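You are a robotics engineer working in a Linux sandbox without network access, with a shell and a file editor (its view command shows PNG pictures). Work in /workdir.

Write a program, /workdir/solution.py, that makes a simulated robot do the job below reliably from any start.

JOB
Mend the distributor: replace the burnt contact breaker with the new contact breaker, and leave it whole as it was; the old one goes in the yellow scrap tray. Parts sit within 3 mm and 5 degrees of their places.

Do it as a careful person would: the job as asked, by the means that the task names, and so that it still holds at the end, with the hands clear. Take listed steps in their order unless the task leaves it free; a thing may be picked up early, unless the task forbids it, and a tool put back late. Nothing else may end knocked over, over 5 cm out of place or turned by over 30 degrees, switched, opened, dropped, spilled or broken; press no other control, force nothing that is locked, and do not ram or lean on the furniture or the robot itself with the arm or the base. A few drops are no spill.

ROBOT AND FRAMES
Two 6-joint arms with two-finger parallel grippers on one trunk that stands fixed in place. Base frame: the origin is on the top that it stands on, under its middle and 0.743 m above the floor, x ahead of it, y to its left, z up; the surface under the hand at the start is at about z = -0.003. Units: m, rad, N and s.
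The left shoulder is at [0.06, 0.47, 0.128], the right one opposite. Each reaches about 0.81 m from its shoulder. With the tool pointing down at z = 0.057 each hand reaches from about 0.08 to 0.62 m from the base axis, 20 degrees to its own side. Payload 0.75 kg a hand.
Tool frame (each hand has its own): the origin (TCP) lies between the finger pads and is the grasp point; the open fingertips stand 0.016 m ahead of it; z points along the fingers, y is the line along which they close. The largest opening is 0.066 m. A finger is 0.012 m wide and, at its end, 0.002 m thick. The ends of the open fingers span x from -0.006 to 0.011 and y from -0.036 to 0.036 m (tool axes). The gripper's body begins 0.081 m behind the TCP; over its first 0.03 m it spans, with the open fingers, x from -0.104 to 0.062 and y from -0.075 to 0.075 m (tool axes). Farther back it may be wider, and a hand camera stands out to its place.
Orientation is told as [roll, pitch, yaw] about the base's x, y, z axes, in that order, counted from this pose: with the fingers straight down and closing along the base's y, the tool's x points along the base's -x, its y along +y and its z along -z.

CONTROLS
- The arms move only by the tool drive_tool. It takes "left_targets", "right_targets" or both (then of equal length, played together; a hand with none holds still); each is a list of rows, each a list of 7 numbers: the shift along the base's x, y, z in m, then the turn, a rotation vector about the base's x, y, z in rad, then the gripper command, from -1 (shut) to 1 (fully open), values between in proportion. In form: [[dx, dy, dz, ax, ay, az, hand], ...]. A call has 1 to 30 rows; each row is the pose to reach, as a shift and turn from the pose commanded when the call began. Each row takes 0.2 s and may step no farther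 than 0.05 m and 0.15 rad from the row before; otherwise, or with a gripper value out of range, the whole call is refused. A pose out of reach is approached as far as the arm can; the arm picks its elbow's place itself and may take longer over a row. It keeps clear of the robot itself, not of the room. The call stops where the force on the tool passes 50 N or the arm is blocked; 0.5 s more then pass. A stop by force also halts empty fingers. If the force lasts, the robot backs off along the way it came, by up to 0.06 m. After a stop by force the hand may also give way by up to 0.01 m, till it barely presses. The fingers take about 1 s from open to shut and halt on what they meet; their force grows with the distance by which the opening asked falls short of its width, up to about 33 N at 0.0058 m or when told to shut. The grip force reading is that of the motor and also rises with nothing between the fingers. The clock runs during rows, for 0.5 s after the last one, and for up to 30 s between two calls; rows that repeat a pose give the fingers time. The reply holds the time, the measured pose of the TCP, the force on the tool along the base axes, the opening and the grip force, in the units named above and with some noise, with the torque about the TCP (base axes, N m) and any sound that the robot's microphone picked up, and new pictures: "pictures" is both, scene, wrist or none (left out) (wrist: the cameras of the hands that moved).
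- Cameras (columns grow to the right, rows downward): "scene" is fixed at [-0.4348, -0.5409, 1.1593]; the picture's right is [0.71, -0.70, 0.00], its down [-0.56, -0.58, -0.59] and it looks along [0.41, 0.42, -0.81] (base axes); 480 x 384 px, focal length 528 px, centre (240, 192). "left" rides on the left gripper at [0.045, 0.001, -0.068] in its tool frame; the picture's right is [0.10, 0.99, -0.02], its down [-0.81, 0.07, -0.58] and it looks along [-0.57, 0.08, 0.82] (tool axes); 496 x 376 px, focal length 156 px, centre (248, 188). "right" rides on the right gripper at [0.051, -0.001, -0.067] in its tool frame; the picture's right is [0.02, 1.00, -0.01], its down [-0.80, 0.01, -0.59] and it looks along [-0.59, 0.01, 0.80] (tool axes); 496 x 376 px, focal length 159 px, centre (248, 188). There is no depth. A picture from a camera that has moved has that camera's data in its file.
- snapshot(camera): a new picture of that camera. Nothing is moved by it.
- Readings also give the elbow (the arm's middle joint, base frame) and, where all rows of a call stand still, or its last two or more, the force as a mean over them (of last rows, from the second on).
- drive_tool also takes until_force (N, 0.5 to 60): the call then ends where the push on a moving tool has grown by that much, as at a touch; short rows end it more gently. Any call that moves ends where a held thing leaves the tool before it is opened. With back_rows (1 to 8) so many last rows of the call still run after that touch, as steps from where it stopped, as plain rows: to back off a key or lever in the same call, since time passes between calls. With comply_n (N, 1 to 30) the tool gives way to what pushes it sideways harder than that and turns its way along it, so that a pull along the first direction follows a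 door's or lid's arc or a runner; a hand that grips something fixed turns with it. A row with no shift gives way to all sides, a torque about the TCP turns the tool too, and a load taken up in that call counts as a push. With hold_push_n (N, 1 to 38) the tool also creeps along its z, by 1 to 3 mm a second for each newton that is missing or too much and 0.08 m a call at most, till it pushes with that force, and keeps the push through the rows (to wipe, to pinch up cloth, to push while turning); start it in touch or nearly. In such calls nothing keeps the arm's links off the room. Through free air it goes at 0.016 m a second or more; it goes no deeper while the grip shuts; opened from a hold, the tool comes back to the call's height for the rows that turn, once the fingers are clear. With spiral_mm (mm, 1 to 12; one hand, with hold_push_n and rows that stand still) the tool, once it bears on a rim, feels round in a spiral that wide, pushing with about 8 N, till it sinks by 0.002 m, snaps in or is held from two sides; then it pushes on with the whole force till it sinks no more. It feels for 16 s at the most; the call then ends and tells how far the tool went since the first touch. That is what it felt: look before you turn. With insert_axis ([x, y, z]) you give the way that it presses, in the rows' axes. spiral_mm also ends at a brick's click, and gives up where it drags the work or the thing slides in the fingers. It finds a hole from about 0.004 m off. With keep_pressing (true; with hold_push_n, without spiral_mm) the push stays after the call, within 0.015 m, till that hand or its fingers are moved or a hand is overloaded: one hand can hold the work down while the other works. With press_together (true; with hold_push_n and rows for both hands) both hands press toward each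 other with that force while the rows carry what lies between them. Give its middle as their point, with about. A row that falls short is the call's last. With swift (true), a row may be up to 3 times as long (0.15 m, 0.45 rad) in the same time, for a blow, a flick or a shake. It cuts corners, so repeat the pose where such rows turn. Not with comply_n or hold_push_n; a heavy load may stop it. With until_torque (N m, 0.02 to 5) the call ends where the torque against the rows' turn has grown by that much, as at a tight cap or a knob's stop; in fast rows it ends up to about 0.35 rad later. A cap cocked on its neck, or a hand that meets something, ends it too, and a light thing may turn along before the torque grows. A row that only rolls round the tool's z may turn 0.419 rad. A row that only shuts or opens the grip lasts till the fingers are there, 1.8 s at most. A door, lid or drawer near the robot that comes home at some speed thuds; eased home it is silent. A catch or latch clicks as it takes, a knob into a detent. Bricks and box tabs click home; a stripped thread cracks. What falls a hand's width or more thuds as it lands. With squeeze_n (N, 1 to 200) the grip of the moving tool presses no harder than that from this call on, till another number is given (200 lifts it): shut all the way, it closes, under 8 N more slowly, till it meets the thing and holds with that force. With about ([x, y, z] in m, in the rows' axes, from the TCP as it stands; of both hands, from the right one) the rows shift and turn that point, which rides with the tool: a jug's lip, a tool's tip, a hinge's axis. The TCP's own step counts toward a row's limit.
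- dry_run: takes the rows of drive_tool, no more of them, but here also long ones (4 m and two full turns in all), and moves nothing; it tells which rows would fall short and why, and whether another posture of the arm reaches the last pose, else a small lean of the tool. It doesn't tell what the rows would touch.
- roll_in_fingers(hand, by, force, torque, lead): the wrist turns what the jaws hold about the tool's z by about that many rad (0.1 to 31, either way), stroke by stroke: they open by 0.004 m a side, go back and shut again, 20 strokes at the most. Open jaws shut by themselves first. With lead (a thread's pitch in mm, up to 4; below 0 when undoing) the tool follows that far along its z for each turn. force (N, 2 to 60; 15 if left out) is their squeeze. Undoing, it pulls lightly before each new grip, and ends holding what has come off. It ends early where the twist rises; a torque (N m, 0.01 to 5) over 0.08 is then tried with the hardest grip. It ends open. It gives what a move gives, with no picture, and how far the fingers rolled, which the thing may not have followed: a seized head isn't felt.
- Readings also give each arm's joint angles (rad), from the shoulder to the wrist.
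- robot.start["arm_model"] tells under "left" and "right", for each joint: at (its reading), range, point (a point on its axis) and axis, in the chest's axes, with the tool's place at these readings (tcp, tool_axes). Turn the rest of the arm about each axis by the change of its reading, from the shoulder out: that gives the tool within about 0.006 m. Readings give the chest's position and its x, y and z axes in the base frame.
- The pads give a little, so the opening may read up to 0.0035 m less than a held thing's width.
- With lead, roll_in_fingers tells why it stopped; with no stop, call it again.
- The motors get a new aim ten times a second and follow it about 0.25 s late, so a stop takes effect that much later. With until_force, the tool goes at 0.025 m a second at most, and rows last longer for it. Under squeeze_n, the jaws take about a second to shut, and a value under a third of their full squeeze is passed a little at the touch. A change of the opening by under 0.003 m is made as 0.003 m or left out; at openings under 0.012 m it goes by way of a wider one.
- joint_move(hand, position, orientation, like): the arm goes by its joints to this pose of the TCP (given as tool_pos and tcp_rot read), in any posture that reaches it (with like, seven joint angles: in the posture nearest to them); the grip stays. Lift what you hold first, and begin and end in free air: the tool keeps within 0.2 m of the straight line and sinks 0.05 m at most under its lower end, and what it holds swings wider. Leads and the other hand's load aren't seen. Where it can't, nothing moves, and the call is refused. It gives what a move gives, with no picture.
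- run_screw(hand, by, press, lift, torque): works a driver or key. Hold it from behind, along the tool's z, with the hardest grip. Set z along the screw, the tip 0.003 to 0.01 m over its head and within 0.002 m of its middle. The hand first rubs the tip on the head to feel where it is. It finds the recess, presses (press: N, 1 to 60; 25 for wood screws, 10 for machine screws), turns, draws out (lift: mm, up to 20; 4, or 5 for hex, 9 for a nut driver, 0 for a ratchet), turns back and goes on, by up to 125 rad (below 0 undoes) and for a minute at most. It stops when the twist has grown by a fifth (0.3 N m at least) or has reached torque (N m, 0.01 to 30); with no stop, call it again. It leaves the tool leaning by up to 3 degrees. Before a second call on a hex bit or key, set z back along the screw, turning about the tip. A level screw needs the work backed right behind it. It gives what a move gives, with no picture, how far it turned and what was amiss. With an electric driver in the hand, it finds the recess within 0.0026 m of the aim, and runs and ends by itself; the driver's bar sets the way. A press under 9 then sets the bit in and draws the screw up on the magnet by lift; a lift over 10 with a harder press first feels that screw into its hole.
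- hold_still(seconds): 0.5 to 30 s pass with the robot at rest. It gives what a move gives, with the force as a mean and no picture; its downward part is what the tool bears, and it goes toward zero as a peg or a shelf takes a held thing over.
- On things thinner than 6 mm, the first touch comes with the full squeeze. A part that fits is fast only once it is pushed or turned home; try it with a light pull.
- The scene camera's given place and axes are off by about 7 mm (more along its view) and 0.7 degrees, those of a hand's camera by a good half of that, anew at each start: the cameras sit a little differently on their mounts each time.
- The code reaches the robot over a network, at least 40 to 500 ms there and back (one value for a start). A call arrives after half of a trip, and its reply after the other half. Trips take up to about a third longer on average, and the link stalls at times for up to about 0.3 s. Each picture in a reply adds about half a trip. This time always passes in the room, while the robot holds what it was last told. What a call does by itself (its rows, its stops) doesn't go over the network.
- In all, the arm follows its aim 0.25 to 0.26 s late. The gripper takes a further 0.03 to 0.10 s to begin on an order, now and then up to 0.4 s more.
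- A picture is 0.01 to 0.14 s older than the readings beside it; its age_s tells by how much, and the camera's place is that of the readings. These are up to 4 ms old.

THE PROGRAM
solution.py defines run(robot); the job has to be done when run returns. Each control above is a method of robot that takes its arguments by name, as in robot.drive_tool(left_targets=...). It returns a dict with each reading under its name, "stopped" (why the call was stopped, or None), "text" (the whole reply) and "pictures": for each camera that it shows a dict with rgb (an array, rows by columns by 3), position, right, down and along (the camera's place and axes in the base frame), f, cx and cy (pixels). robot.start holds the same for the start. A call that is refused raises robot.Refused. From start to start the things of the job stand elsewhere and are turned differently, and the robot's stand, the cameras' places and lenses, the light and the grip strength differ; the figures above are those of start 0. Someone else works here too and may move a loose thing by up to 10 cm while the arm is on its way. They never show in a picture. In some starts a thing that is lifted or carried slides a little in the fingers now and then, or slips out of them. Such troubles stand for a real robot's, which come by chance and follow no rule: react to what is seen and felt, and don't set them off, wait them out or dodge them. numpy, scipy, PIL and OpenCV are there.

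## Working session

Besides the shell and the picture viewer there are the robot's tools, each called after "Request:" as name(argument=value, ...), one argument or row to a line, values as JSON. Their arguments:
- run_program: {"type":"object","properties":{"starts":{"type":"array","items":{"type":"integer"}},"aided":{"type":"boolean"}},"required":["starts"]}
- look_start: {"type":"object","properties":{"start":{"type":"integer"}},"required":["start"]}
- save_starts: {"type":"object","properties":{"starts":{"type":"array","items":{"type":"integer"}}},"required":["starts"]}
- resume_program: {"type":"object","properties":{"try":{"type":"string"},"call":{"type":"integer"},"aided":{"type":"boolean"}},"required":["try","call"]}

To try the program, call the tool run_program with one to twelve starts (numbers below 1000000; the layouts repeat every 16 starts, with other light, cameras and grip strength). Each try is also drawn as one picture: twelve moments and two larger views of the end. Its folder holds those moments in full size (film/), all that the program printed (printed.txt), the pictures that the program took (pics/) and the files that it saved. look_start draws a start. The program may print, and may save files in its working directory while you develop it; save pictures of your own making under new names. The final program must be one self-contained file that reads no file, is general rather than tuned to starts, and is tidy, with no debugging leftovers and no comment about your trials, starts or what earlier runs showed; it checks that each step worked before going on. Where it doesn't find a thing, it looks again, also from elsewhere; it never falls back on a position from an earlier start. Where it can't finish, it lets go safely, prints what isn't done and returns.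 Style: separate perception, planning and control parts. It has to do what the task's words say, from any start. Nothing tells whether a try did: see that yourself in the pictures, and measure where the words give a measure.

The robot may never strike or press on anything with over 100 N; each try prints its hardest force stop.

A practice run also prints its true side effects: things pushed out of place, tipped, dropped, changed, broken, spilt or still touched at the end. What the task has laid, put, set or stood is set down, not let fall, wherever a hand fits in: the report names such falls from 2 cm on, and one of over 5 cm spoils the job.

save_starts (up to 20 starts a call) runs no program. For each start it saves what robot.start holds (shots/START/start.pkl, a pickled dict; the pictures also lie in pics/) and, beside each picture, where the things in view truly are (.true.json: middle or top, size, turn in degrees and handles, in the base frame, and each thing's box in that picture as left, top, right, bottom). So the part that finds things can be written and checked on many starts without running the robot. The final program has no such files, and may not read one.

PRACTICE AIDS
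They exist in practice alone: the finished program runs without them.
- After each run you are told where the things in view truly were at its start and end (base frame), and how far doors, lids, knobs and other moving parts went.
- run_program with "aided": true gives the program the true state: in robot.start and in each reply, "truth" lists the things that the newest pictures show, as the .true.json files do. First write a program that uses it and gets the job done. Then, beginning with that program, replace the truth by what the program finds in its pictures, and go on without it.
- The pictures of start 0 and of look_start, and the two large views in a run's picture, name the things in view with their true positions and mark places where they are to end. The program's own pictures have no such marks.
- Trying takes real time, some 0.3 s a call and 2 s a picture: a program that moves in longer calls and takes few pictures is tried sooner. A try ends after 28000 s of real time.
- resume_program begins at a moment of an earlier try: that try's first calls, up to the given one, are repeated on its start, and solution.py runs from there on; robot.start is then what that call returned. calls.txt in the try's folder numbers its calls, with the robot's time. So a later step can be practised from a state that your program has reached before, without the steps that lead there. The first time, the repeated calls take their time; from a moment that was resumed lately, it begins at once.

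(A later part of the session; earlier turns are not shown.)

```bash
cd /workdir && cat src/70_job.py
```

```text
# ======================================================================================
# The job
# ======================================================================================

class Job:
    """Carries out the repair with one arm at a time, while the other rests."""

    ATTEMPTS = 12

    def __init__(self, robot):
        self.arms = [Arm(robot, "left"), Arm(robot, "right")]
        self.arm = self.bench = self.planner = None
        self.held = self.grip = None

    def steps(self):
        """What has to be done, in its order."""
        return [("survey the bench", self.survey),
                ("take off the cap", lambda: self.take_off(self.bench.cap)),
                ("take off the rotor arm", lambda: self.take_off(self.bench.rotor)),
                ("take off the dust shield", lambda: self.take_off(self.bench.shield)),
                ("put the burnt breaker in the tray", self.scrap),
                ("fit the new breaker", lambda: self.fit(self.bench.breaker)),
                ("put the dust shield back", lambda: self.fit(self.bench.shield)),
                ("put the rotor arm back", lambda: self.fit(self.bench.rotor)),
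                ("put the cap back", lambda: self.fit(self.bench.cap)),
                ("see that the burnt breaker is still in the tray", self.scrap)]

    # ---- steps ----

    def survey(self):
        calibrator = Calibrator(arm.kin for arm in self.arms)
        for arm in self.arms:
            arm.travel(resting_pose(arm.side))
        for arm in reversed(self.arms):
            for tool in survey_poses(arm.side):
                if arm.kin.margin(tool) > 0.03:
                    arm.travel(tool)
                    calibrator.add(arm.look())
            arm.travel(resting_pose(arm.side))
        calibrator.solve()
        self.bench = Bench(calibrator.views, calibrator.cloud)
        self.planner = Planner(self.bench, [arm.kin for arm in self.arms])

    def take_off(self, part):
        self.persist(part, lambda: self.transfer(part, Stage.STANDING))

    def scrap(self):
        burnt = self.bench.burnt
        self.persist(burnt, lambda: self.lies_in_tray(burnt) or self.transfer(burnt, Stage.GOAL) and self.lies_in_tray(burnt))

    def fit(self, part):
        self.persist(part, lambda: self.transfer(part, Stage.GOAL) and self.secure(part))

    def persist(self, part, attempt):
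        for _ in range(self.ATTEMPTS):
            try:
                self.recover()
                if attempt():
                    return
            except Setback as setback:
                print(f"{part.name}: {setback}; trying again")
        raise StepFailed(f"the {part.name} did not get to its place")

    def transfer(self, part, stage):
        """Take a part and put it down as near to a stage as one grip allows; true if it has got there."""
        stages = list(Stage)[stage:]
        if self.held is None:
            self.take(part, stages)
        return self.put(stages) == stage

    def secure(self, part):
        """Check that a part sits in its seat, and press it home if it does not."""
        if self.sits_right(part) and (self.arm.clicked or not part.clicks):
            return True
        self.press_from_above(part)
        return self.sits_right(part)

    # ---- moving about ----

    def free_arms(self):
        """The arms that may move now, the one in use first."""
        return [self.arm] if self.held else sorted(self.arms, key=lambda arm: arm is not self.arm)

    def use(self, kin):
        arm = next(arm for arm in self.arms if arm.kin is kin)
        if self.arm not in (None, arm):
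            self.go(resting_pose(self.arm.side))
        self.arm = arm

    @property
    def load(self):
        return self.held and self.bench.shape(self.held, inverse(self.grip.tool))

    def try_to_go(self, target):
        space = self.planner.space(self.arm.kin, self.arm.opening, self.load)
        start = space.way_out(self.arm.goal)
        route = None if start is None else space.route(start, target)
        if route:
            self.arm.creep(start)
            for tool in route:
                self.arm.travel(tool)
                self.check_hold()
        return bool(route)

    def go(self, target):
        if not self.try_to_go(target):
            raise StepFailed(f"there is no free way for the {self.arm.hand} arm")

    def open(self, opening):
        if self.held is None and abs(self.arm.aimed_opening - opening) > MM:
            self.arm.grip(opening)

    # ---- looking ----

    def look_from(self, tools):
        views = []
        for tool in tools:
            if self.try_to_go(tool):
                self.open(FULL_OPENING)
                views.append(self.arm.look(self.load))
        return views

    def look_round(self, part, count=3, least_rise=0.032):
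        """Views of where a part is believed to be, with the hand that much above it; if need be by the other arm."""
        for arm in self.free_arms():
            space = self.planner.space(arm.kin, FULL_OPENING, self.load)
            if tools := space.viewpoints(part.thing, self.bench.things(part), count + part.fallen, least_rise):
                self.use(arm.kin)
                if views := self.look_from(tools[::1 if arm.meant[5] < 0 else -1]):
                    return views
        return []

    def look_over(self):
        """Views of the whole bench."""
        views = []
        for arm in self.free_arms():
            self.use(arm.kin)
            space = self.planner.space(arm.kin, FULL_OPENING, self.load)
            views += self.look_from([view.tool for view in self.bench.overview
                                     if view.kin is arm.kin and space.gap(view.tool) >= TRAVEL_GAP])
        return views

    def search(self, part):
        """Look over the bench, and closely at all that may be the part."""
        last_seen = part.thing
        for _ in range(2):
            views = self.look_over()
            if part is self.bench.tray:
                self.bench.spot_tray(views)
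            else:
                any(self.examine(part, guess) for guess in self.bench.suspects(part, views))
            if not part.lost:
                return
            part.thing, part.fallen = last_seen, part is not self.bench.tray
        raise StepFailed(f"the {part.name} is nowhere to be seen")

    def examine(self, part, guess):
        part.thing = guess
        self.use(self.planner.nearest_arm(guess))
        views = self.look_round(part, least_rise=0.032 + part.fallen * guess.ball[1])
        return bool(views) and self.bench.measure(part, views)

    def inspect(self, part):
        """Measure a part from close by; gives the views."""
        views = self.look_round(part)
        if not views:
            raise StepFailed(f"there is no way to look at the {part.name}")
        if not self.bench.measure(part, views):
            raise Setback(f"the {part.name} is not where it should be")
        return views

    def check_neighbours(self, part, views):
        """See to the other loose things that these views do not show in their places."""
        for other in self.bench.parts:
            if other is not part and not other.seated and self.bench.seems_gone(other, views):
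                self.use(self.planner.nearest_arm(other.thing))
                if other is self.bench.tray:
                    self.check_tray()
                else:
                    self.inspect(other)

    def check_tray(self):
        tray = self.bench.tray
        tray.lost = any(self.bench.has_moved(tray, view) for view in self.look_round(tray, 1, 0.06))
        if tray.lost:
            raise Setback("the tray has been moved")

    def lies_in_tray(self, part):
        if part is self.held or not self.bench.is_in_tray(part):
            return False
        self.use(self.planner.nearest_arm(part.thing))
        self.check_tray()
        self.inspect(part)
        return self.bench.is_in_tray(part)

    def sits_right(self, part):
        views = self.inspect(part)
        part.thing, _ = fit_edges(part.thing, views, leeway(2, 3, 4, 3 if part.period else 0), self.bench.things(part))
        miss = difference(part.thing.frame, part.seat)
        return np.hypot(*miss[:2]) < 2.2 * MM and -3 * MM < miss[2] < 1.5 * MM and np.linalg.norm(miss[3:]) < 4 * DEG

    # ---- taking ----

    def choose_grip(self, part, stages):
        for stage in stages:
            if choice := self.planner.pick(part, part.thing.frame, part.seated, stage):
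                return choice
        raise StepFailed(f"no hand gets at the {part.name}")

    def take(self, part, stages):
        self.use(self.planner.nearest_arm(part.thing) if part.fallen else self.choose_grip(part, stages)[0])
        self.check_neighbours(part, self.inspect(part))
        kin, grip, way = self.choose_grip(part, stages)
        lift = self.planner.lift(part, part.thing.frame)
        self.use(kin)
        self.open(self.planner.opening(grip.hold))
        try:
            self.reach_round(part, grip, way)
            self.close_on(part, grip)
        except Setback:
            self.planner.bad_tools.append(way.end)
            raise
        if not self.arm.creep(shifted(self.arm.goal, lift * UP), resistance=25):
            raise Setback("it does not come up")
        self.check_hold()

    def reach_round(self, part, grip, way):
        self.go(way.hover)
        if self.bench.has_moved(part, self.arm.look()):
            raise Setback("it has been moved")
        if not self.arm.creep(way.entry):
            raise Setback("the hand met something on its way")
        play = (self.arm.opening - grip.hold.width * self.bench.scale * MM) / 2
        self.arm.line_up(way, PAD_POINT, np.clip(play / 3, 0.7 * MM, 1.2 * MM))
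        if self.bench.has_moved(part, self.arm.look()):
            raise Setback("it has been moved")
        if not self.arm.creep(way.end) and np.linalg.norm(difference(way.end, self.arm.tool)[:3]) > 4 * MM:
            self.arm.move(way.entry, 5 * MM)
            raise Setback("the fingers did not get round it")

    def close_on(self, part, grip):
        self.arm.grip(0, squeeze_n=part.squeeze)
        if not self.fits_fingers(grip):
            self.release(grip)
            raise Setback("the fingers did not close on it")
        self.arm.relax()
        in_hand = part.thing.at(inverse(self.arm.tool) @ part.thing.frame)
        axis = in_hand.frame[:3, 2]
        squared = in_hand.turned(np.cross(axis, unit(axis * [1, 0, 1])), PAD_POINT)
        centred = shifted(squared.frame, -squared.to_world(grip.hold.point) * [0, 1, 0])
        self.held, self.grip = part, Grip(inverse(centred), grip.hold)
        part.thing, part.seated = None, False

    def fits_fingers(self, grip):
        return -4.5 * MM < self.arm.opening - grip.hold.width * self.bench.scale * MM < 4 * MM

    def check_hold(self):
        if self.held and not self.fits_fingers(self.grip):
            raise Setback("it has slipped out of the fingers")

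    # ---- putting down ----

    def check_grip(self):
        """See how the held part lies in the fingers; gives how far it has moved there."""
        view = self.arm.look()
        believed = self.bench.shape(self.held, view.tool @ inverse(self.grip.tool))
        seen, _ = fit_in_hand(believed, view, self.bench.things(), is_round=not self.held.period)
        self.grip = Grip(inverse(seen.frame) @ view.tool, self.grip.hold)
        return seen.offset_from(believed)

    def choose_way(self, stages):
        for stage, needed in itertools.product(stages, (*NEAR_GAPS, MM)):
            if way := self.planner.way_down(self.arm.kin, self.held, self.grip, stage, needed):
                return stage, way
        raise StepFailed(f"there is no place to put the {self.held.name}")

    def put(self, stages):
        part = self.held
        self.check_grip()
        stage, way = self.choose_way(stages)
        if part.scrap and stage == Stage.GOAL:
            self.check_tray()
        for _ in range(3):
            self.go(way.hover)
            slid = self.check_grip()
            stage, way = self.choose_way(stages)
            if slid < 1.5 * MM and distance(way.hover, self.arm.goal) < 5 * MM:
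                break
        else:
            self.go(way.hover)
        if not self.arm.creep(way.entry):
            raise Setback("it met something on its way")
        at_seat = stage == Stage.GOAL and not part.scrap
        if at_seat:
            self.insert(part, way)
        else:
            self.set_down(way)
        part.thing, part.seated = self.bench.shape(part, way.end @ inverse(self.grip.tool)), at_seat
        part.fallen &= not at_seat
        self.release(self.grip)
        return stage

    def set_down(self, way):
        if self.arm.creep(shifted(way.end, -14 * MM * UP)) or self.arm.tool[2, 3] > way.end[2, 3] + 7 * MM:
            self.planner.bad_spots.append(way.end[:3, 3])
            self.arm.move(way.entry, 5 * MM)
            raise Setback("it did not come to rest where it should")
        self.arm.relax()

    def insert(self, part, way):
        arm = self.arm
        arm.clicked = False
        arm.line_up(way, inverse(self.grip.tool)[:3, 3], 0.6 * MM)
        if self.check_grip() > 1.5 * MM:
            arm.move(way.entry, 5 * MM)
            raise Setback("it has slid in the fingers")
        arm.creep(shifted(way.end, -3 * MM * UP), steer=False)
        if arm.tool[2, 3] - way.end[2, 3] > 2.8 * MM:
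            arm.move(way.entry, 5 * MM)
            raise Setback("it caught before its seat")
        arm.press(32 if part.clicks else 10)

    def press_from_above(self, part):
        arms = sorted(self.arms, key=lambda arm: arm is not self.arm)
        arm, way = next(((arm, way) for arm in arms if (way := self.planner.pressing_way(arm.kin, part))), (None, None))
        if arm is None:
            raise StepFailed(f"no hand gets at the top of the {part.name}")
        self.use(arm.kin)
        self.open(0)
        self.go(way.hover)
        arm.creep(way.entry)
        arm.line_up(way, PAD_POINT, 1.5 * MM)
        arm.clicked = False
        arm.creep(shifted(way.end, -8 * MM * UP), steer=False)
        arm.press(32)
        arm.creep(way.entry)

    def release(self, grip):
        """Open the fingers and draw them back."""
        self.held = self.grip = None
        self.arm.grip(self.planner.opening(grip.hold))
        self.arm.creep(self.arm.goal @ pose([0, 0, -0.024]))

    # ---- when things go wrong ----

    def recover(self):
        """Open the hand if its part has left the grip, and find whatever is lost."""
        if self.held and not (self.arm.holding and self.fits_fingers(self.grip)):
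            part, grip = self.held, self.grip
            part.thing = self.bench.shape(part, self.arm.tool @ inverse(grip.tool))
            part.lost = part.fallen = True
            self.held = self.grip = None
            self.arm.grip(self.planner.opening(grip.hold))
        for part in reversed(self.bench.parts):
            if part.lost:
                self.search(part)

    def let_go(self):
        """Set down what is held, and take the hands out of the way."""
        if self.held:
            self.persist(self.held, lambda: self.held is None or self.put(list(Stage)[1:]))
        if self.arm:
            self.go(resting_pose(self.arm.side))


def run(robot):
    job = Job(robot)
    steps = job.steps()
    try:
        while steps:
            steps[0][1]()
            steps.pop(0)
        print("The distributor is mended.")
    except (StepFailed, robot.Refused) as failure:
        print(f"Stopped: {failure}. Not done: {', '.join(name for name, _ in steps)}.")
    try:
        job.let_go()
    except (StepFailed, robot.Refused) as failure:
        print(f"The hands are not clear: {failure}.")
```

```bash
cd /workdir && cat src/60_control.py src/45_bench.py
```

```text
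# ======================================================================================
# Control
# ======================================================================================

class Arm:
    """Drives one arm in calibrated coordinates, and makes up for its joints' sag and friction."""

    GIVE = np.array([0, 0.0039, 0.0027, 0.0039, 0.0039, 0])               # rad for a newton metre
    WEIGHT = 9.0                                                          # newtons by which the hand sags
    FRICTION = np.array([0.003, 0.0034, 0.0075, 0.0024, 0.0037, 0.0036])  # rad by which a joint trails
    LOAD_FRICTION = np.array([0, 0.016, 0, 0, 0, 0])                      # and more for each metre of lever

    def __init__(self, robot, hand):
        self.robot, self.hand = robot, hand
        self.side = 1 if hand == "left" else -1
        self.kin = Kinematics(robot.start, hand)
        self.aimed_opening = FULL_OPENING
        self.clicked = self.holding = False
        self._note(robot.start)
        self._start_afresh()
        self.command = self._aim(self.meant)

    def _note(self, reply):
        self.read_joints = self.kin.joints(read_tool(reply, self.hand))
        self.opening = reply[self.hand + "_gripper_width"]
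        self.force = np.array(reply[self.hand + "_contact_force"])
        self.clicked |= any(sound in str(reply.get("heard")) for sound in ("snap", "click"))

    def _start_afresh(self):
        self.meant = self.read_joints.copy()            # the readings that the last move was to end at
        self.drift = np.zeros(6)                        # the way that each joint last moved
        self.push = 0.0                                 # newtons with which the tool is to press down
        self.command = self.kin.tool(self.read_joints)  # the pose at which the motors are believed to aim

    @property
    def tool(self):
        return self.kin.tool(self.read_joints + self.kin.offsets)

    @property
    def goal(self):
        return self.kin.tool(self.meant + self.kin.offsets)

    def look(self, load=None):
        reply = self.robot.snapshot(camera=self.hand)
        return View(self.kin, reply["pictures"][self.hand], self.opening, load)

    def _drive(self, steps, **options):
        grip = float(np.clip(2 * self.aimed_opening / FULL_OPENING - 1, -1, 1))
        rows = [[*map(float, step), grip] for step in steps]
        reply = self.robot.drive_tool(**{self.hand + "_targets": rows}, **options)
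        slipped = self.holding and (reply[self.hand + "_finger_force"] < 3 or "left the tool" in reply["text"]
                                    or reply[self.hand + "_gripper_width"] < self.opening - 5 * MM)
        self._note(reply)
        self.holding &= not slipped
        if reply["stopped"] or "now the measured one" in reply["text"]:
            self._start_afresh()
            raise Setback(f"the {self.hand} arm {reply['stopped'] or 'fell short'}")
        if "out of reach" in reply["text"]:
            self.command = self._aim(self.read_joints)
            raise Setback(f"the {self.hand} arm fell short")
        if slipped:
            raise Setback("the grip has given way")

    def _aim(self, readings):
        """The command under which the arm goes on to these joint readings."""
        levers = self.kin.jacobian(readings)[2]
        friction = self.FRICTION + self.LOAD_FRICTION * np.abs(levers)
        self.drift = np.clip(self.drift + (readings - self.meant) / friction, -1, 1)
        self.meant = readings
        return self.kin.tool(readings + (self.WEIGHT - self.push) * self.GIVE * levers + friction * self.drift)

    def _play(self, path):
        """Pass through these joint angles."""
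        for begin in range(0, len(path), 29):
            aims = [self._aim(q - self.kin.offsets) for q in path[begin:begin + 29]]
            steps = [difference(aim, self.command) for aim in aims]
            if np.linalg.norm(steps[0][:3]) > 0.045 or np.linalg.norm(steps[0][3:]) > 0.14:
                steps.insert(0, steps[0] / 2)
            self.command = aims[-1]
            self._drive(steps)

    def _path(self, target, pace):
        return straight_path(self.kin, self.meant + self.kin.offsets, self.kin.joints(target), pace)

    def _learn(self, gain, except_along=np.zeros(3)):
        """Put a share of the present miss down to the command."""
        miss = np.clip(difference(self.tool, self.goal), -0.02, 0.02)
        miss[:3] -= except_along * (miss[:3] @ except_along)
        self.command = displaced(self.command, gain * miss)

    def grip(self, opening, **options):
        self.aimed_opening, self.holding = opening, False
        self._drive(np.zeros((3, 6)), **options)
        self.holding = opening == 0 and self.opening > 4 * MM

    def move(self, target, pace):
        """Go along a straight line, by `pace` in each row."""
        self._play(self._path(target, pace))

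    def travel(self, target):
        """Go through free air and come to rest within some millimetres of `target`."""
        path = self._path(target, 0.03)
        self._play(path + 2 * path[-1:])
        self._learn(0.3)

    def creep(self, target, steer=True, resistance=5.0):
        """Feel the way to `target` in small steps; false where something is met first.

        The tool is steered along its line unless something else guides it.
        """
        line = difference(target, self.goal)
        if np.linalg.norm(line[:3]) < MM:
            return True
        ahead = unit(line[:3])
        stuck, free_force = 0.0, max(-self.force @ ahead, 3.0)
        while (left := difference(target, self.tool)[:3] @ ahead) > 0.7 * MM:
            step, before = np.clip(0.7 * left, MM, 3 * MM if left < 0.025 else 6 * MM), self.tool
            self.move(pose(self.goal[:3, 3] + step * ahead, target[:3, :3]), 0.55 * step)
            moved, force = difference(self.tool, before)[:3] @ ahead, -self.force @ ahead
            stuck = stuck + step - moved if moved < 0.6 * step else 0.0
            rise = (force - free_force) / resistance
            if stuck > 3 * MM * resistance or (stuck > 2.5 * MM and rise > 1) or rise > 2.2:
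                return False
            if not stuck:
                free_force += np.clip(force - free_force, -1, 0.4)
                self._learn(0.5 * steer, ahead)
        return True

    def line_up(self, way, point, tolerance):
        """Go from the way's entry to its gate until a point of the tool arrives there closely."""
        for attempt in range(5):
            if not self.creep(way.gate):
                raise Setback("the hand met something on its way")
            miss = apply(self.tool, point) - apply(way.gate, point)
            off_line = np.linalg.norm(np.cross(miss, unit(difference(way.gate, way.entry)[:3])))
            turned = np.linalg.norm(difference(self.tool, way.gate)[3:])
            if max(off_line / tolerance, turned / (1.2 * DEG)) < 1 + 0.25 * attempt:
                return
            self.move(shifted(way.gate, RUN_UP * unit(difference(way.entry, way.gate)[:3])), 4 * MM)
        raise Setback("the hand did not get on its line")

    def press(self, force):
        """Press straight down, harder and harder, until it clicks or `force` is reached; then ease off."""
        while not self.clicked and self.force[2] < force and self.push < 1.5 * force:
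            self.push += 3.0
            self._play(2 * [self.meant + self.kin.offsets])
        self.relax()

    def relax(self):
        """Stay where the tool is, without pushing or pulling."""
        self.push, self.drift, self.meant = 0.0, self.drift / 2, self.read_joints.copy()
        self._play(2 * [self.meant + self.kin.offsets])


# ======================================================================================
# Perception: what is where
# ======================================================================================

OVERVIEW_HEIGHT = 0.17  # of the tool, for pictures of the whole bench

# Where and how the pads may hold a part, and the play of each open finger; in millimetres and degrees.
Hold = collections.namedtuple("Hold", "point width yaws skew fits_seat play", defaults=[4])


class Stage(enum.IntEnum):
    """How a part is put down.  From each of these, one grip takes it on to the one before."""

    GOAL, STANDING, LYING, OVERTURNED = range(4)


@dataclasses.dataclass(eq=False)
class Part:
    """A loose thing: what is known of its kind, in millimetres, and where it is."""

    name: str
    solids: list
    period: float            # turn after which it looks the same; 0 if it is round
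    holds: list = ()
    flanks: list = ()        # directions of its own that may point down when it lies
    home: tuple = (0, 0, 0)  # its seat, from that of the cap
    gate: float = 0          # height over the seat at which it has to be lined up
    lift: float = 0          # height over the seat at which it is free
    depot: tuple = ()        # where it is best parked: metres ahead and to the side
    clicks: bool = False
    scrap: bool = False
    squeeze: float = 200     # newtons
    seat: np.ndarray = None
    thing: Thing = None      # where it is, or was last; None while it is held
    seated: bool = True
    lost: bool = False
    fallen: bool = False     # it may lie any way up


def parts_list():
    all_round = range(0, 360, 15)
    cap = Part("cap", CAP, np.pi / 2, gate=10, lift=52, depot=(0.21, 0.29), clicks=True,
               holds=[Hold((0, 0, 41), 54.2, all_round, 0, True), Hold((0, 0, 54), 54.2, all_round, 0, False)],
               flanks=[level(angle * DEG) + 0.37 * UP for angle in all_round])
    rotor = Part("rotor arm", ROTOR, 2 * np.pi, home=(0, 0, 28.1), gate=15, lift=15, depot=(0.18, 0.17), clicks=True,
                 holds=[Hold((0, 0, 9), 21.6, (0, 15, 30, 150, 165, 180, 195, 210, 330, 345), 0, True),
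                        Hold((5, 0, 14), 31.5, (90, 270), 20, False)],
                 flanks=[level(70 * DEG), level(-70 * DEG)])
    shield = Part("dust shield", SHIELD, 0, home=(0, 0, 3.4), gate=8, lift=41, depot=(0.06, 0.27), squeeze=15,
                  holds=[Hold((0, 0, 14), 55, all_round, 0, True)],
                  flanks=[level(angle * DEG) for angle in all_round])
    new = Part("new breaker", BREAKER, 2 * np.pi, home=(0.7, -14.2, 3.4), gate=12, lift=12, depot=(0.10, 0.16),
               holds=[Hold((-0.7, 0, 10), 25.4, (90, 270), 10, True), Hold((-8, 0, 10), 11.4, (0, 180), 10, False),
                      Hold((0, 0, 10), 11.6, (0, 180), 10, False), Hold((10.5, -0.7, 10), 10.2, (0, 180), 10, False)],
               flanks=[level(90 * DEG), level(-90 * DEG)], seated=False)
    burnt = dataclasses.replace(new, name="burnt breaker", solids=BURNT, scrap=True, seated=True)
    return [cap, rotor, shield, burnt, new, Part("scrap tray", [], np.pi, seated=False)]


class Bench:
    """What is known of the things on the bench."""

    GLIMPSED, RECOGNISED = 1.0, 1.3  # least scores of fits that are believed, from afar and from close by

    def __init__(self, views, cloud):
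        self.survey, self.overview = views, [view for view in views if view.tool[2, 3] > OVERVIEW_HEIGHT]
        self.parts = self.cap, self.rotor, self.shield, self.burnt, self.breaker, self.tray = parts_list()
        self.untouched = [part for part in self.parts if part.seated]
        self.set_distributor(find_seated_cap(views))
        self.leaflet = find_leaflet(cloud, self.floor)
        self.mounts = robot_mounts(find_mast(views, [self.cap.thing, *self.stand]))
        self.spot_tray(views)
        self.spot_breaker(views)
        self.surveyed = self.things()

    def set_distributor(self, cap):
        """Place the distributor and all that it holds under its cap."""
        self.scale = cap.scale
        self.floor = cap.position[2] - BODY_HEIGHT * cap.scale * MM
        self.body, self.stand = Thing(BODY, cap.frame, cap.scale), stand_under(cap)
        for part in self.parts:
            part.seat = pose(cap.to_world(part.home), cap.frame[:3, :3])
            if part.seated:
                part.thing = self.shape(part, part.seat)

    def shape(self, part, frame):
        return Thing(part.solids, frame, self.scale)

    def standing(self, part, spot, yaw=0.0):
        return self.shape(part, pose([*spot[:2], self.floor], rot_z(yaw)))

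    def things(self, but=None, with_bowl=True):
        """All things except one part; without the bowl, also except the distributor's top and what sits there."""
        parts = [part.thing for part in self.parts if part is not but and (with_bowl or not part.seated)]
        things = [*self.mounts, *self.stand, self.leaflet, self.body if with_bowl else None, *parts]
        return [thing for thing in things if thing]

    def is_on_top(self, place):
        """Whether a place is on or over the distributor's bowl."""
        x, y, z = self.body.to_local(place[:3, 3])
        return np.hypot(x, y) < 50 and z > -15

    def is_in_tray(self, part):
        place, (low, high) = self.tray.thing.to_local(part.thing.centre), self.tray.thing.bounds
        return bool(np.all((low + TRAY_WALL < place) & (place < high - TRAY_WALL)))

    # ---- from afar ----

    def spot_tray(self, views):
        others = [thing for thing in self.things(self.tray) if thing is not self.burnt.thing]
        self.tray.thing = find_tray(views, self.floor, others)
        self.tray.lost = self.tray.thing is None

    def spot_breaker(self, views):
        others, fits = self.things(self.breaker), [(None, self.GLIMPSED)]
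        for spot in TopView(views, self.floor + 12 * MM, others).spots("red", 5.5 * MM)[:4]:
            guess = self.standing(self.breaker, spot)
            if near := clearest_views(views, guess, others, 5):
                fits.append(settle(turns_of(guess, np.pi), near, others, 14 * MM, 2 * MM))
        self.breaker.thing, _ = max(fits, key=lambda fit: fit[1])
        self.breaker.lost = self.breaker.thing is None

    def suspects(self, part, views):
        """The part at the places where these views may show it, the likeliest first."""
        shape = self.standing(part, (0, 0))
        flat = [FOOT_PLATE] + [thing.solids for thing in self.surveyed if thing is self.tray.thing]
        now, then = (TopView(pictures, 1.3 * shape.centre[2] - 0.3 * self.floor, [t for t in things if t.solids not in flat])
                     for pictures, things in ((views, self.things(part)), (self.overview, self.surveyed)))
        spots = now.new_spots(then, shape.ball[1])[:3]
        for spot in now.spots(part.solids[0].paint, part.solids[0].radii[0] * MM)[:2]:
            spots += [spot] * all(np.linalg.norm(spot - other) > 0.03 for other in spots)
        yaw = heading(part.thing.frame) if part.thing else 0.0
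        on_top = self.shape(part, pose([*self.body.position[:2], part.seat[2, 3]], rot_z(yaw)))
        return [on_top] * part.fallen + [self.standing(part, spot, yaw) for spot in spots]

    def has_moved(self, part, view):
        """Whether this view shows that a part is not where it was."""
        thing, others, radius = part.thing, self.things(part), part.thing.ball[1]
        whole = len(thing.visible_surface(view)[0]) if view.contains(thing.centre) else np.inf
        if len(thing.visible_surface(view, [*others, *view.hand])[0]) < 0.5 * whole + 1:
            return False
        matcher, shifts = Matcher(thing, [view], others), level_lattice(max(radius / 50, 0.8 * MM), 0.7 * radius)
        scores = np.max([matcher.rate(turned, shifts) for turned in turns_of(thing, 6 * DEG, about=thing.centre)], 0)
        here = scores[np.linalg.norm(shifts, axis=1) < (10 if part is self.tray else 4.5) * MM].max()
        return here < max(self.GLIMPSED + 0.1, scores.max() - 0.3)

    def seems_gone(self, part, views):
        """Whether the best of some views, if it shows a part large enough, misses it."""
        return any(np.linalg.norm(part.thing.centre - view.eye) < 14 * part.thing.ball[1] and self.has_moved(part, view)
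                   for view in clearest_views(views, part.thing, self.things(part), 1))

    # ---- from close by ----

    def measure(self, part, views):
        """Fit a part to close views of where it is believed to be; it is lost if it is not there."""
        if part is self.cap and part in self.untouched:
            self.set_distributor(fit_edges(part.thing, views + self.survey, leeway(3, 3, 0.3, 3, 0.02))[0])
        if part.fallen:
            thing, score = self._fit_fallen(part, views)
        else:
            about, shift, rise = (self.body.position, 2 * MM, MM) if part.seated else (None, 16 * MM, 2 * MM)
            thing, score = settle(turns_of(part.thing, part.period / 2, about=about), views, self.things(part), shift, rise)
        firm = [other for other in self.things(part, with_bowl=False) if other is not self.leaflet]
        least = self.GLIMPSED if part.seated else self.RECOGNISED
        part.lost = score < least or min(other.gap(thing.outline) for other in firm) < -6 * MM
        if part.lost:
            part.fallen, part.seated = part.fallen or part.seated, False
            return False
        part.thing = thing
        if part.fallen:
            aside = np.hypot(*difference(thing.frame, part.seat)[:2])
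            part.seated = self.is_on_top(thing.frame) and aside < 4 * MM and tilt(thing.frame) < 12 * DEG
        if part in self.untouched:
            self._note_seat(part)
        return True

    def _fit_fallen(self, part, views):
        others = self.things(part)
        ground = self.body.position[2] - 5 * MM if self.is_on_top(part.thing.frame) else self.floor
        thing, news = fit_tumbled(part.thing, part.period, views, others, ground)
        twins = [thing.at(thing.frame @ pose(axes=rot_z(turn))) for turn in np.arange(0, 2 * np.pi, part.period or DEG)]
        thing = min(twins, key=lambda twin: np.linalg.norm(difference(twin.frame, part.thing.frame)[3:]))
        if tilt(thing.frame) < 6 * DEG and not self.is_on_top(thing.frame):
            upright = thing.at(pose(thing.position, rot_z(heading(thing.frame))))
            thing, _ = fit_edges(upright, views, leeway(2, 2, 0, 4 * bool(part.period)), others)
        return thing, min(Matcher(thing, views, others).score(thing), self.RECOGNISED * news / 0.4)

    def _note_seat(self, part):
        """Remember how a part sat before it was first touched."""
        self.untouched.remove(part)
        if part is self.burnt:  # its pins stand square to the body, which is measured better
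            squares = turns_of(self.shape(part, part.seat), np.pi, np.pi / 2, self.body.position)
            square = min(squares, key=part.thing.offset_from)
            part.thing = square if square.offset_from(part.thing) < 4 * MM else part.thing
            self.breaker.seat = part.thing.frame
        part.seat, part.seated = part.thing.frame, True
```

```bash
cd /workdir && cat src/50_plan.py; cat dev.py; cat lg; cat drops.py
```

```text
# ======================================================================================
# Planning
# ======================================================================================

TRAVEL_GAP = 12 * MM              # kept on fast moves
NEAR_GAPS = 6 * MM, 3 * MM, 1.5 * MM  # kept on slow ones; the lesser only where there is no other way
RUN_UP = 12 * MM                  # straight way that the arm needs to get on its line
MOST_SLANT = 62 * DEG             # of the hand, from pointing straight down

Grip = collections.namedtuple("Grip", "tool hold")  # `tool` is its pose in the part's axes
Way = collections.namedtuple("Way", "hover entry gate end")  # tool poses that lead into a tight place


def straight_path(kin, start, end, pace, swing=0.10):
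    """Joint angles that lead the tool along a line, rolling within the wrist's range."""
    ends = kin.tool(start), kin.tool(end)
    count = int(np.ceil(max(1, distance(*ends) / pace, abs(end[5] - start[5]) / swing)))
    while True:
        path = []
        for share in np.linspace(0, 1, count + 1):
            blend = (1 - share) * ends[0] + share * ends[1]
            along = unit(blend[:3, 2])
            across = unit(np.cross(along, [1, 0, 0]))
            q = kin.joints(pose(blend[:3, 3], np.c_[np.cross(across, along), across, along]))
            q[5] = (1 - share) * start[5] + share * end[5]
            path.append(q)
        tools = [kin.tool(q) for q in path]
        if max(np.linalg.norm(difference(a, b)[3:]) for a, b in zip(tools[1:], tools)) <= swing + 0.01 or count > 200:
            return path[1:]
        count += 1 + count // 4


class Space:
    """The room that an arm has among some things, with its load given in the tool's axes."""

    MAST = robot_mounts(pose())[:2]
    PALM, FOREARM = Thing(PALM, pose()), Thing(FOREARM, pose())

    def __init__(self, kin, floor, things, opening, load=None):
        self.kin, self.floor, self.things = kin, floor, things
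        self.points = np.vstack([thing.outline for thing in things])
        self.carried = [jaws(round(opening, 3)), self.PALM] + ([load] if load else [])
        self.guarded = guarded_hand(round(opening, 3)).outline

    def gap(self, tool):
        """Least distance from the things; negative where the pose cannot be taken."""
        if self.kin.margin(tool) < 0.02:
            return -1
        outlines = [apply(tool, thing.outline) for thing in self.carried]
        if outlines[0][:, 2].min() < self.floor - 2 * MM:
            return -1
        joints = self.kin.joints(tool)
        elbow, _, _, axes = self.kin.chain(joints)
        forearm = pose(elbow, np.c_[np.cross(axes[2], axes[3]), axes[2], axes[3]])
        own = np.vstack([*outlines, apply(forearm, self.FOREARM.outline)])
        in_tool = apply(inverse(tool), self.points)
        return min(outlines[1][:, 2].min() - self.floor, *(thing.gap(own) for thing in self.things),
                   *(thing.gap(in_tool) for thing in self.carried), self._guard_gap(joints))

    def _guard_gap(self, joints):
        """Room left before the robot, which goes by its bare readings, holds the hand off its mast."""
        hand = apply(self.kin.tool(joints - self.kin.offsets), self.guarded)
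        return min(thing.gap(hand) for thing in self.MAST) - MM

    def is_free(self, start, end, needed, tight_spots=()):
        """Whether a straight move keeps a gap; away from tight spots, if any are named, a wider one."""
        path = straight_path(self.kin, self.kin.joints(start), self.kin.joints(end), 12 * MM, 0.12)
        for q in path[::-3] + path[-2::-3] + path[-3::-3]:
            tool = self.kin.tool(q)
            away = min((distance(tool, spot) for spot in tight_spots), default=0)
            if self.gap(tool) < needed + min(0.2 * away, TRAVEL_GAP):
                return False
        return True

    def way_out(self, tool):
        """The nearest pose with room to travel that a slow, straight move reaches; or None."""
        here = self.gap(tool)
        if here >= TRAVEL_GAP:
            return tool
        directions = [-tool[:3, 2], UP] + [unit(UP + aside * level(angle)) for aside in (0.3, 0.8, 3)
                                           for angle in angles(45 * DEG, np.pi)]
        for length in np.arange(0.008, 0.25, 0.008):
            gaps = [self.gap(shifted(tool, length * direction)) for direction in directions]
            for direction, gap in zip(directions, gaps):
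                if gap >= TRAVEL_GAP:
                    return shifted(tool, length * direction)
            directions = [d for d, gap in zip(directions, gaps) if gap >= min(here - 0.5 * MM, NEAR_GAPS[0])]
        return None

    def route(self, start, end):
        """Poses through which to travel to `end`, if need be by way of the resting pose; or None."""
        if short := self._short_route(start, end):
            return short
        rest = resting_pose(np.sign(self.kin.shoulder[1]))
        there = self._short_route(rest, end)
        back = there and self._short_route(start, rest)
        return back and back + there

    def _short_route(self, start, end):
        """The shortest way with two corners at most; or None."""
        stops = [start, *self._corners(start)], [end, *self._corners(end)]
        pairs = sorted(itertools.product(*(range(len(side)) for side in stops)), key=lambda pair: (
            distance(start, stops[0][pair[0]]) + distance(stops[0][pair[0]], stops[1][pair[1]])
            + distance(stops[1][pair[1]], end) + 0.02 * np.count_nonzero(pair)))
        for tight_spots in ((start, end), ()):
            free = functools.partial(self.is_free, needed=TRAVEL_GAP - 2 * MM, tight_spots=tight_spots)
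            reached = functools.cache(lambda side, index: index == 0 or free(stops[side][0], stops[side][index]))
            for a, b in pairs:
                if reached(0, a) and reached(1, b) and free(stops[0][a], stops[1][b]):
                    return stops[0][a:a + bool(a)] + stops[1][b:b + bool(b)] + [end]
        return None

    def _corners(self, tool):
        """Poses above and round a pose, mostly towards the shoulder; some with the hand straightened."""
        inward = unit((self.kin.shoulder - tool[:3, 3]) * [1, 1, 0])
        corners = [shifted(tool, rise * UP + pull * inward + [ahead, 0, 0]) for rise in (0, 0.025, 0.06, 0.11, 0.17, 0.23)
                   for pull, ahead in ((0, 0), (0.06, 0), (0.14, 0), (0.24, 0.02), (0.05, 0.06), (0.06, -0.02), (0.06, 0.02))]
        corners += [pointing_down(tool[:3, 3] + rise * UP + pull * inward, np.arctan2(-inward[1], -inward[0]))
                    for rise in (0.06, 0.14, 0.22) for pull in (0, 0.1, 0.2)]
        return [corner for corner in corners[1:] if corner[2, 3] < 0.34 and self.kin.margin(corner) > 0.02]

    def viewpoints(self, thing, others, count, least_rise):
        """Tool poses from which the hand's camera sees a thing well, and from different sides."""
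        top = np.r_[thing.centre[:2], thing.outline[:, 2].max()]
        tools, sights, worth = [], [], []
        for yaw, back in itertools.product(angles(30 * DEG, np.pi), (0.0, 0.04, 0.10)):
            for rise in least_rise + np.array([0, 0.023, 0.06, 0.11, 0.17]):
                tool = pointing_down(top + rise * UP - back * level(yaw), yaw)
                if self.gap(tool) >= TRAVEL_GAP:
                    joints = self.kin.joints(tool)
                    camera = Camera(self.kin, joints - self.kin.offsets, FULL_OPENING)
                    tools.append(tool)
                    sights.append(unit(thing.centre - camera.eye))
                    worth.append(clearness(camera, thing, others) / (1 + 0.15 * joints[5] ** 2))
                    break
        chosen, worth = [], np.array(worth)
        while len(chosen) < count and worth.any():
            best = worth.argmax()
            chosen.append(tools[best])
            worth = worth * np.minimum(np.sum((sights - sights[best]) ** 2, 1), 1)
        return sorted(chosen, key=lambda tool: self.kin.joints(tool)[5])


class Planner:
    """Chooses arms, grips, places and the ways to them."""

    def __init__(self, bench, kinematics):
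        self.bench, self.kinematics = bench, kinematics
        self.bad_spots, self.bad_tools = [], []  # where putting down and taking have not worked

    def space(self, kin, opening, load=None, but=None, with_bowl=True):
        return Space(kin, self.bench.floor, self.bench.things(but, with_bowl), opening, load)

    def nearest_arm(self, thing):
        return min(self.kinematics, key=lambda kin: np.linalg.norm(kin.shoulder - thing.centre))

    def opening(self, hold):
        return min((hold.width * self.bench.scale + 2 * hold.play) * MM, FULL_OPENING)

    def fingertips(self, tool, grip):
        """Height of the lowest point of the open fingers."""
        return (jaws(round(self.opening(grip.hold), 3)).outline @ tool[2, :3]).min() + tool[2, 3]

    # ---- taking ----

    @functools.cache
    def approaches(self, part, at_seat, to_seat):
        """All grips on a part, each with the pose, in the part's axes, in which the tool comes, and its awkwardness.

        A hand that comes canted tips the part square to its pads as it shuts.
        """
        leans = angles(10 * DEG, 0 if at_seat else 10 * DEG if to_seat else np.pi)
        cants = angles(15 * DEG, 0 if at_seat or to_seat else 30 * DEG)
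        found = []
        for hold in (hold for hold in part.holds if hold.fits_seat or not (at_seat or to_seat)):
            skews = angles(10 * DEG, 0 if at_seat else hold.skew * DEG)
            for yaw, skew, lean, cant in itertools.product(np.multiply(hold.yaws, DEG), skews, leans, cants):
                wider = hold._replace(play=hold.play + 8 * cant ** 2)
                pads = pointing_down(np.multiply(hold.point, self.bench.scale * MM), yaw + skew)
                hand = pose(axes=rot_y(lean)) @ pose(-PAD_POINT)
                found.append((Grip(pads @ hand, wider), pads @ pose(axes=rotation([cant, 0, 0])) @ hand,
                              2 * abs(skew) + 3 * abs(cant) - 0.3 * hold.fits_seat))
        return found

    def options(self, part, place, at_seat, stage):
        """Arms, grips and tool poses for taking a part from a place towards a stage, each with its cost."""
        to_seat = stage == Stage.GOAL and not part.scrap
        ground = self.bench.shape(part, place).lowest
        ground += 0.5 * MM if ground < self.bench.floor + 5 * MM else 2.2 * MM
        for grip, approach, awkward in self.approaches(part, at_seat, to_seat):
            if -place[2, :3] @ approach[:3, 2] < np.cos(MOST_SLANT):
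                continue
            too_deep = max(ground - self.fingertips(place @ approach, grip), 0)
            tool, grip = shifted(place @ approach, too_deep * UP), Grip(shifted(grip.tool, too_deep * place[2, :3]), grip.hold)
            attitude = self.attitude(part, grip, stage) if too_deep < 4.5 * MM else None
            for kin in (kin for kin in self.kinematics if attitude is not None and kin.margin(tool) > 0.05):
                rolls = 0.2 * abs(kin.joints(tool)[5]) + 0.3 * to_seat * abs(kin.joints(part.seat @ grip.tool)[5])
                slants = 1.5 * slant(tool) + 2 * abs(tool[2, 1]) + 3 * max(slant(tool), slant(attitude @ grip.tool), 40 * DEG)
                crowded = at_seat and not part.scrap and kin.shoulder[1] * self.bench.tray.thing.position[1] > 0
                behind_shaft = (at_seat or to_seat) and grip.tool[:2, 0] @ part.home[:2] < -1
                failures = sum(np.linalg.norm(difference(tool, bad) / np.repeat([0.02, 0.3], 3)) < 1 for bad in self.bad_tools)
                yield kin, grip, tool, (awkward + rolls + slants + crowded + behind_shaft + 200 * too_deep
                                        + 3 * np.linalg.norm(place[:3, 3] - kin.shoulder) + 0.5 * failures ** 2)

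    def pick(self, part, place, at_seat, stage, gaps=NEAR_GAPS, tries=None):
        """Arm, grip and way for taking a part from a place so that it can be put down at a stage; or None."""
        options = sorted(self.options(part, place, at_seat, stage), key=lambda option: option[-1])[:tries]
        outline = self.bench.shape(part, place).outline
        for needed, (kin, grip, tool, _) in sorted(itertools.product(gaps, options),
                                                   key=lambda pair: 6 * MM / pair[0] + pair[1][-1]):
            as_held = tool @ inverse(grip.tool)
            fits = jaws(round(self.opening(grip.hold), 3)).gap(apply(inverse(tool), outline)) > MM
            way = fits and self.hand_way(kin, part, grip, as_held, at_seat, needed)
            if (way and self.load_way(kin, part, grip, as_held, at_seat, needed)
                    and self.way_down(kin, part, grip, stage, needed)):
                return kin, grip, way
        return None

    # ---- ways into tight places ----

    def hand_way(self, kin, part, grip, place, at_seat, needed):
        """The way of the open hand round a part at a place; or None."""
        end, opening, thing = place @ grip.tool, self.opening(grip.hold), self.bench.shape(part, place)
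        points = apply(inverse(end), thing.outline)
        gate = FINGERTIP + 3 * MM - points[np.abs(points[:, 1]) > opening / 2 - (grip.hold.play + 3) * MM, 2].min(initial=FINGERTIP)
        wide = Space(kin, self.bench.floor, [*self.bench.things(part), thing], opening)
        return self._way(self.space(kin, opening, None, part, not at_seat), wide, end, -end[:3, 2], gate, gate + RUN_UP, needed)

    def load_way(self, kin, part, grip, place, at_seat, needed):
        """The way of a held part down to a place; or None."""
        opening, load = self.opening(grip.hold), self.bench.shape(part, inverse(grip.tool))
        gate = part.gate * self.bench.scale * MM if at_seat else 6 * MM
        return self._way(self.space(kin, opening, None, part, not at_seat), self.space(kin, opening, load, part),
                         place @ grip.tool, UP, gate, max(self.lift(part, place), gate + RUN_UP), needed)

    def lift(self, part, place):
        """How far a part is raised straight up from a place before it goes anywhere else."""
        return max(self.bench.is_on_top(place) * part.lift * self.bench.scale * MM, 18 * MM)

    def pressing_way(self, kin, part):
        """The way of the shut fingers onto the top of a seated part; or None."""
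        top = part.thing.to_world([0, 0, part.thing.bounds[1, 2]])
        ends = [pointing_down(top, yaw) @ pose([-PAD_POINT[0], 0, -FINGERTIP]) for yaw in angles(30 * DEG, np.pi)]
        spaces = self.space(kin, 0, with_bowl=False), self.space(kin, 0)
        return first(self._way(*spaces, end, UP, 4 * MM, 4 * MM + RUN_UP, NEAR_GAPS[0])
                     for end in sorted(ends, key=lambda end: abs(kin.joints(end)[5])))

    @staticmethod
    def _way(near, wide, end, outward, gate, entry, needed):
        entry = shifted(end, entry * outward)
        if near.gap(end) < needed or near.gap(entry) < needed or not near.is_free(entry, end, needed):
            return None
        hover = wide.way_out(entry)
        return None if hover is None else Way(hover, entry, shifted(end, gate * outward), end)

    # ---- putting down ----

    def attitude(self, part, grip, stage):
        """How a part in this grip is turned to put it down at a stage; or None if it cannot be."""
        if stage == Stage.GOAL and part.scrap:
            return resting_on(grip.tool[:3, 2])
        if stage == Stage.GOAL:
            return pose() if grip.hold.fits_seat and slant(grip.tool) < 15 * DEG else None
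        sides = unit(np.array({Stage.STANDING: [-UP], Stage.LYING: part.flanks, Stage.OVERTURNED: [UP]}[stage]))
        downs = sides @ grip.tool[:3, :3]  # in the tool's axes
        best = np.argmax(downs[:, 2] - np.abs(downs[:, 1]))
        if downs[best, 2] < np.cos(MOST_SLANT) or abs(downs[best, 1]) > 0.4:
            return None
        palm, own = (np.max(outline @ sides[best]) for outline in (apply(grip.tool, Space.PALM.outline), self.outline(part)))
        return resting_on(sides[best]) if palm < own - NEAR_GAPS[-1] else None

    @functools.cache
    def outline(self, part):
        return self.bench.shape(part, pose()).outline

    def way_down(self, kin, part, grip, stage, needed):
        """The way of a held part to its goal, or to a free spot from which it can go on; or None."""
        attitude = self.attitude(part, grip, stage)
        if attitude is None:
            return None
        if stage == Stage.GOAL and not part.scrap:
            return self.load_way(kin, part, grip, part.seat, True, needed)
        if stage == Stage.GOAL:
            spots = [self.bench.tray.thing.position + TRAY_FLOOR * MM * UP]
        else:
            spots = itertools.islice(self._free_spots(part, np.multiply(part.depot, [1, np.sign(kin.shoulder[1])])), 12)
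        for spot in spots:
            for place in self._places(kin, self.bench.shape(part, attitude), grip, spot):
                way = self.load_way(kin, part, grip, place, False, needed)
                if way and (stage == Stage.GOAL or self.pick(part, place, False, Stage(stage - 1), NEAR_GAPS[-1:], 24)):
                    return way
        return None

    def _places(self, kin, shape, grip, spot):
        """Poses of a shape, turned about the vertical, at a spot that the arm reaches; the easiest first."""
        lowest = min(shape.lowest, self.fingertips(shape.frame @ grip.tool, grip))
        foot = shifted(shape.frame, -np.r_[shape.centre[:2], lowest])
        places = [pose(spot, rot_z(turn)) @ foot for turn in angles(30 * DEG, np.pi)]
        return sorted((place for place in places if kin.margin(place @ grip.tool) > 0.1),
                      key=lambda place: np.abs(kin.joints(place @ grip.tool)[[3, 5]]).sum())

    def _free_spots(self, part, wish):
        """Spots with room round them, those near `wish` first."""
        radius = max(np.ptp(self.bench.shape(part, pose()).outline[:, 0]) / 2, 0.02)
        grid = np.array(list(itertools.product(np.arange(radius - 0.01, 0.22, 0.005), np.arange(-0.29, 0.295, 0.005))))
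        room = np.full(len(grid), np.inf)
        for thing in self.bench.things(part):
            sides = ConvexHull(thing.outline[:, :2]).equations
            room = np.minimum(room, (grid @ sides[:, :2].T + sides[:, 2]).max(1) - radius)
        for spot in self.bad_spots:
            room[np.linalg.norm(grid - spot[:2], axis=1) < 2 * radius] = 0
        merit = 15 * np.minimum(room, 0.035) - np.linalg.norm(grid - wish, axis=1)
        while (room > 0.012).any():
            spot = grid[np.argmax(np.where(room > 0.012, merit, -np.inf))]
            yield np.r_[spot, self.bench.floor]
            room[np.linalg.norm(grid - spot, axis=1) < 0.035] = 0


def first(candidates):
    return next(filter(None, candidates), None)


def resting_pose(side):
    return pointing_down([0.2, side * 0.40, 0.31], 0)


def survey_poses(side):
    """Poses from which an arm sees its half of the bench, with every joint taking part."""
    poses = [(.20, .30, .31, -0.6, 0, -.3), (.16, .20, .31, 0.4, -.3, 0), (.20, .10, .31, 0, -.2, .25),
             (.14, .08, .28, -0.8, -.4, -.2), (.12, .14, .26, -1.6, 0, 0), (.15, .12, .25, -2.5, -.2, .1),
             (.14, .05, .24, -1.2, -.2, 0), (.13, .04, .24, 0, -.15, -.3), (.13, .10, .24, 1.0, .1, 0),
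             (.08, .20, .24, 0, 0, 0), (.06, .24, .14, -0.6, -.4, -.3), (.04, .24, .09, -1.2, 0, 0),
             (.10, .24, .08, -1.9, -.2, .1), (.10, .24, .20, -1.0, .3, -.2), (.10, .28, .30, -0.5, 0, 0)]
    return [pointing_down([x, side * y, z], side * yaw, [side * roll, pitch, 0]) for x, y, z, yaw, roll, pitch in poses]


"""dev only: records replies, keeps printing out of the tool reply"""
import sys, pickle, traceback, time, numpy as np
class Rec:
    def __init__(s,robot):
        s.r=robot; s.start=robot.start; s.Refused=robot.Refused; s.n=0; s.f=open('log.pk','wb'); s.truth={}; s.t=0; s._rec('start',{},robot.start)
    def _rec(s,name,k,d):
        pickle.dump((s.n,name,k,d),s.f); s.f.flush(); s.t=d.get('time_s',s.t)
        for t in d.get('truth',[]) or []: s.truth[t['name']]=t
        ex=[l for l in d.get('text','').split('\n') if not l.startswith(('left_','right_','chest','time_s')) and 'joints allow' not in l and l.strip()]
        if ex and name not in('snapshot',): print(f'   #{s.n} t={s.t} {name}:',' | '.join(ex)[:260])
    def __getattr__(s,name):
        def call(**k):
            d=getattr(s.r,name)(**k); s.n+=1; s._rec(name,k,d); return d
        return call
def wrap_run(fn):
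    def run(robot):
        so=sys.stdout; sys.stdout=open('out.txt','w',buffering=1); t=time.time()
        np.set_printoptions(precision=2,suppress=True,floatmode='fixed',linewidth=220)
        try: res=fn(Rec(robot))
        except Exception: res=traceback.format_exc()[-600:]; print(traceback.format_exc())
        sys.stdout=so; print(res,'real %.0f s'%(time.time()-t))
    return run
def load(run):
    L=[];f=open(f'/workdir/runs/{run}/log.pk','rb')
    while True:
        try: L.append(pickle.load(f))
        except EOFError: return L
#!/usr/bin/env python
import sys,re
run=sys.argv[1]; a=int(sys.argv[2]); b=int(sys.argv[3]); full=len(sys.argv)>4
for l in open('/workdir/runs/%s/out.txt'%run):
    m=re.match(r'\s*#(\d+)',l)
    if not m or not a<=int(m.group(1))<=b: continue
    if not full and re.search(r'travel|settle|-> True dir|choose_way|has_moved.*False|relax',l): continue
    print(l.rstrip()[:300])
"""dev only: deliberate tumbling"""
import devjob,pickle
from devjob import *
def truth_of(job,part):
    for cam in('scene','left','right'):
        r=devjob.R.snapshot(camera=cam)
        for t in r.get('truth') or []:
            if t['name']==NAMES[part.name]: return t
def follow(job,part,thing):
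    t=truth_of(job,part); P('TRUTH',part.name,t,desc(thing))
    if t:
        d=(np.array(t['centre'])+job.gauge-thing.centre)*[1,1,0]
        if np.linalg.norm(d)>.006: thing=thing.at(shifted(thing.frame,d))
    part.thing=thing; return t
def overview(job):
    views=[]
    for arm in sorted(job.arms,key=lambda a:a is not job.arm):
        job.use(arm.kin); space=job.planner.space(arm.kin,FULL_OPENING)
        for tool in survey_poses(arm.side):
            tool=arm.kin.tool(arm.kin.joints(tool)+arm.kin.offsets)
            if tool[2,3]>.18 and space.gap(tool)>=TRAVEL_GAP and job.try_to_go(tool): job.open(FULL_OPENING); views.append(arm.look())
    return views
def hook(job,i):
    b=job.bench
    if i==1: job.gauge=(b.cap.thing.centre-devjob.R.truth['distributor cap']['centre'])*[1,1,0]; job.then=[p.thing for p in b.parts]
    if i<4: return
    out=[]; inspect=job.inspect
    def look(part,tag):
        t=follow(job,part,part.thing); out.append((part.name,tag,part.thing,b.things(part),job.look_round(part,4,.04),t))
    def move(part,stage):
        for k in range(3):
            old=part.thing
            try:
                if not job.held: job.take(part,[stage])
                job.put([stage]); return True
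            except Setback as e:
                P('setback',e); job.recover()
                if not job.held: follow(job,part,old)
            except StepFailed as e: P('failed',e); return False
    for part in(b.burnt,b.breaker,b.rotor,b.shield,b.cap):
        job.inspect=inspect
        if part is b.burnt: move(part,Stage.STANDING)
        if not job.planner.pick(part,part.thing.frame,False,Stage.LYING):
            pk=job.planner.pick; job.planner.pick=lambda p,pl,s,st,*a:pk(p,pl,s,Stage.LYING if st==0 else st,*a) if st!=1 or not a else True
            move(part,Stage.STANDING); del job.planner.pick
        if not move(part,Stage.LYING): continue
        look(part,'lying')
    V=overview(job); del job.inspect
    for a in job.arms: a.robot=None
    pickle.dump((job,V,out),open('drop.pkl','wb'))
    raise SystemError('done')
```

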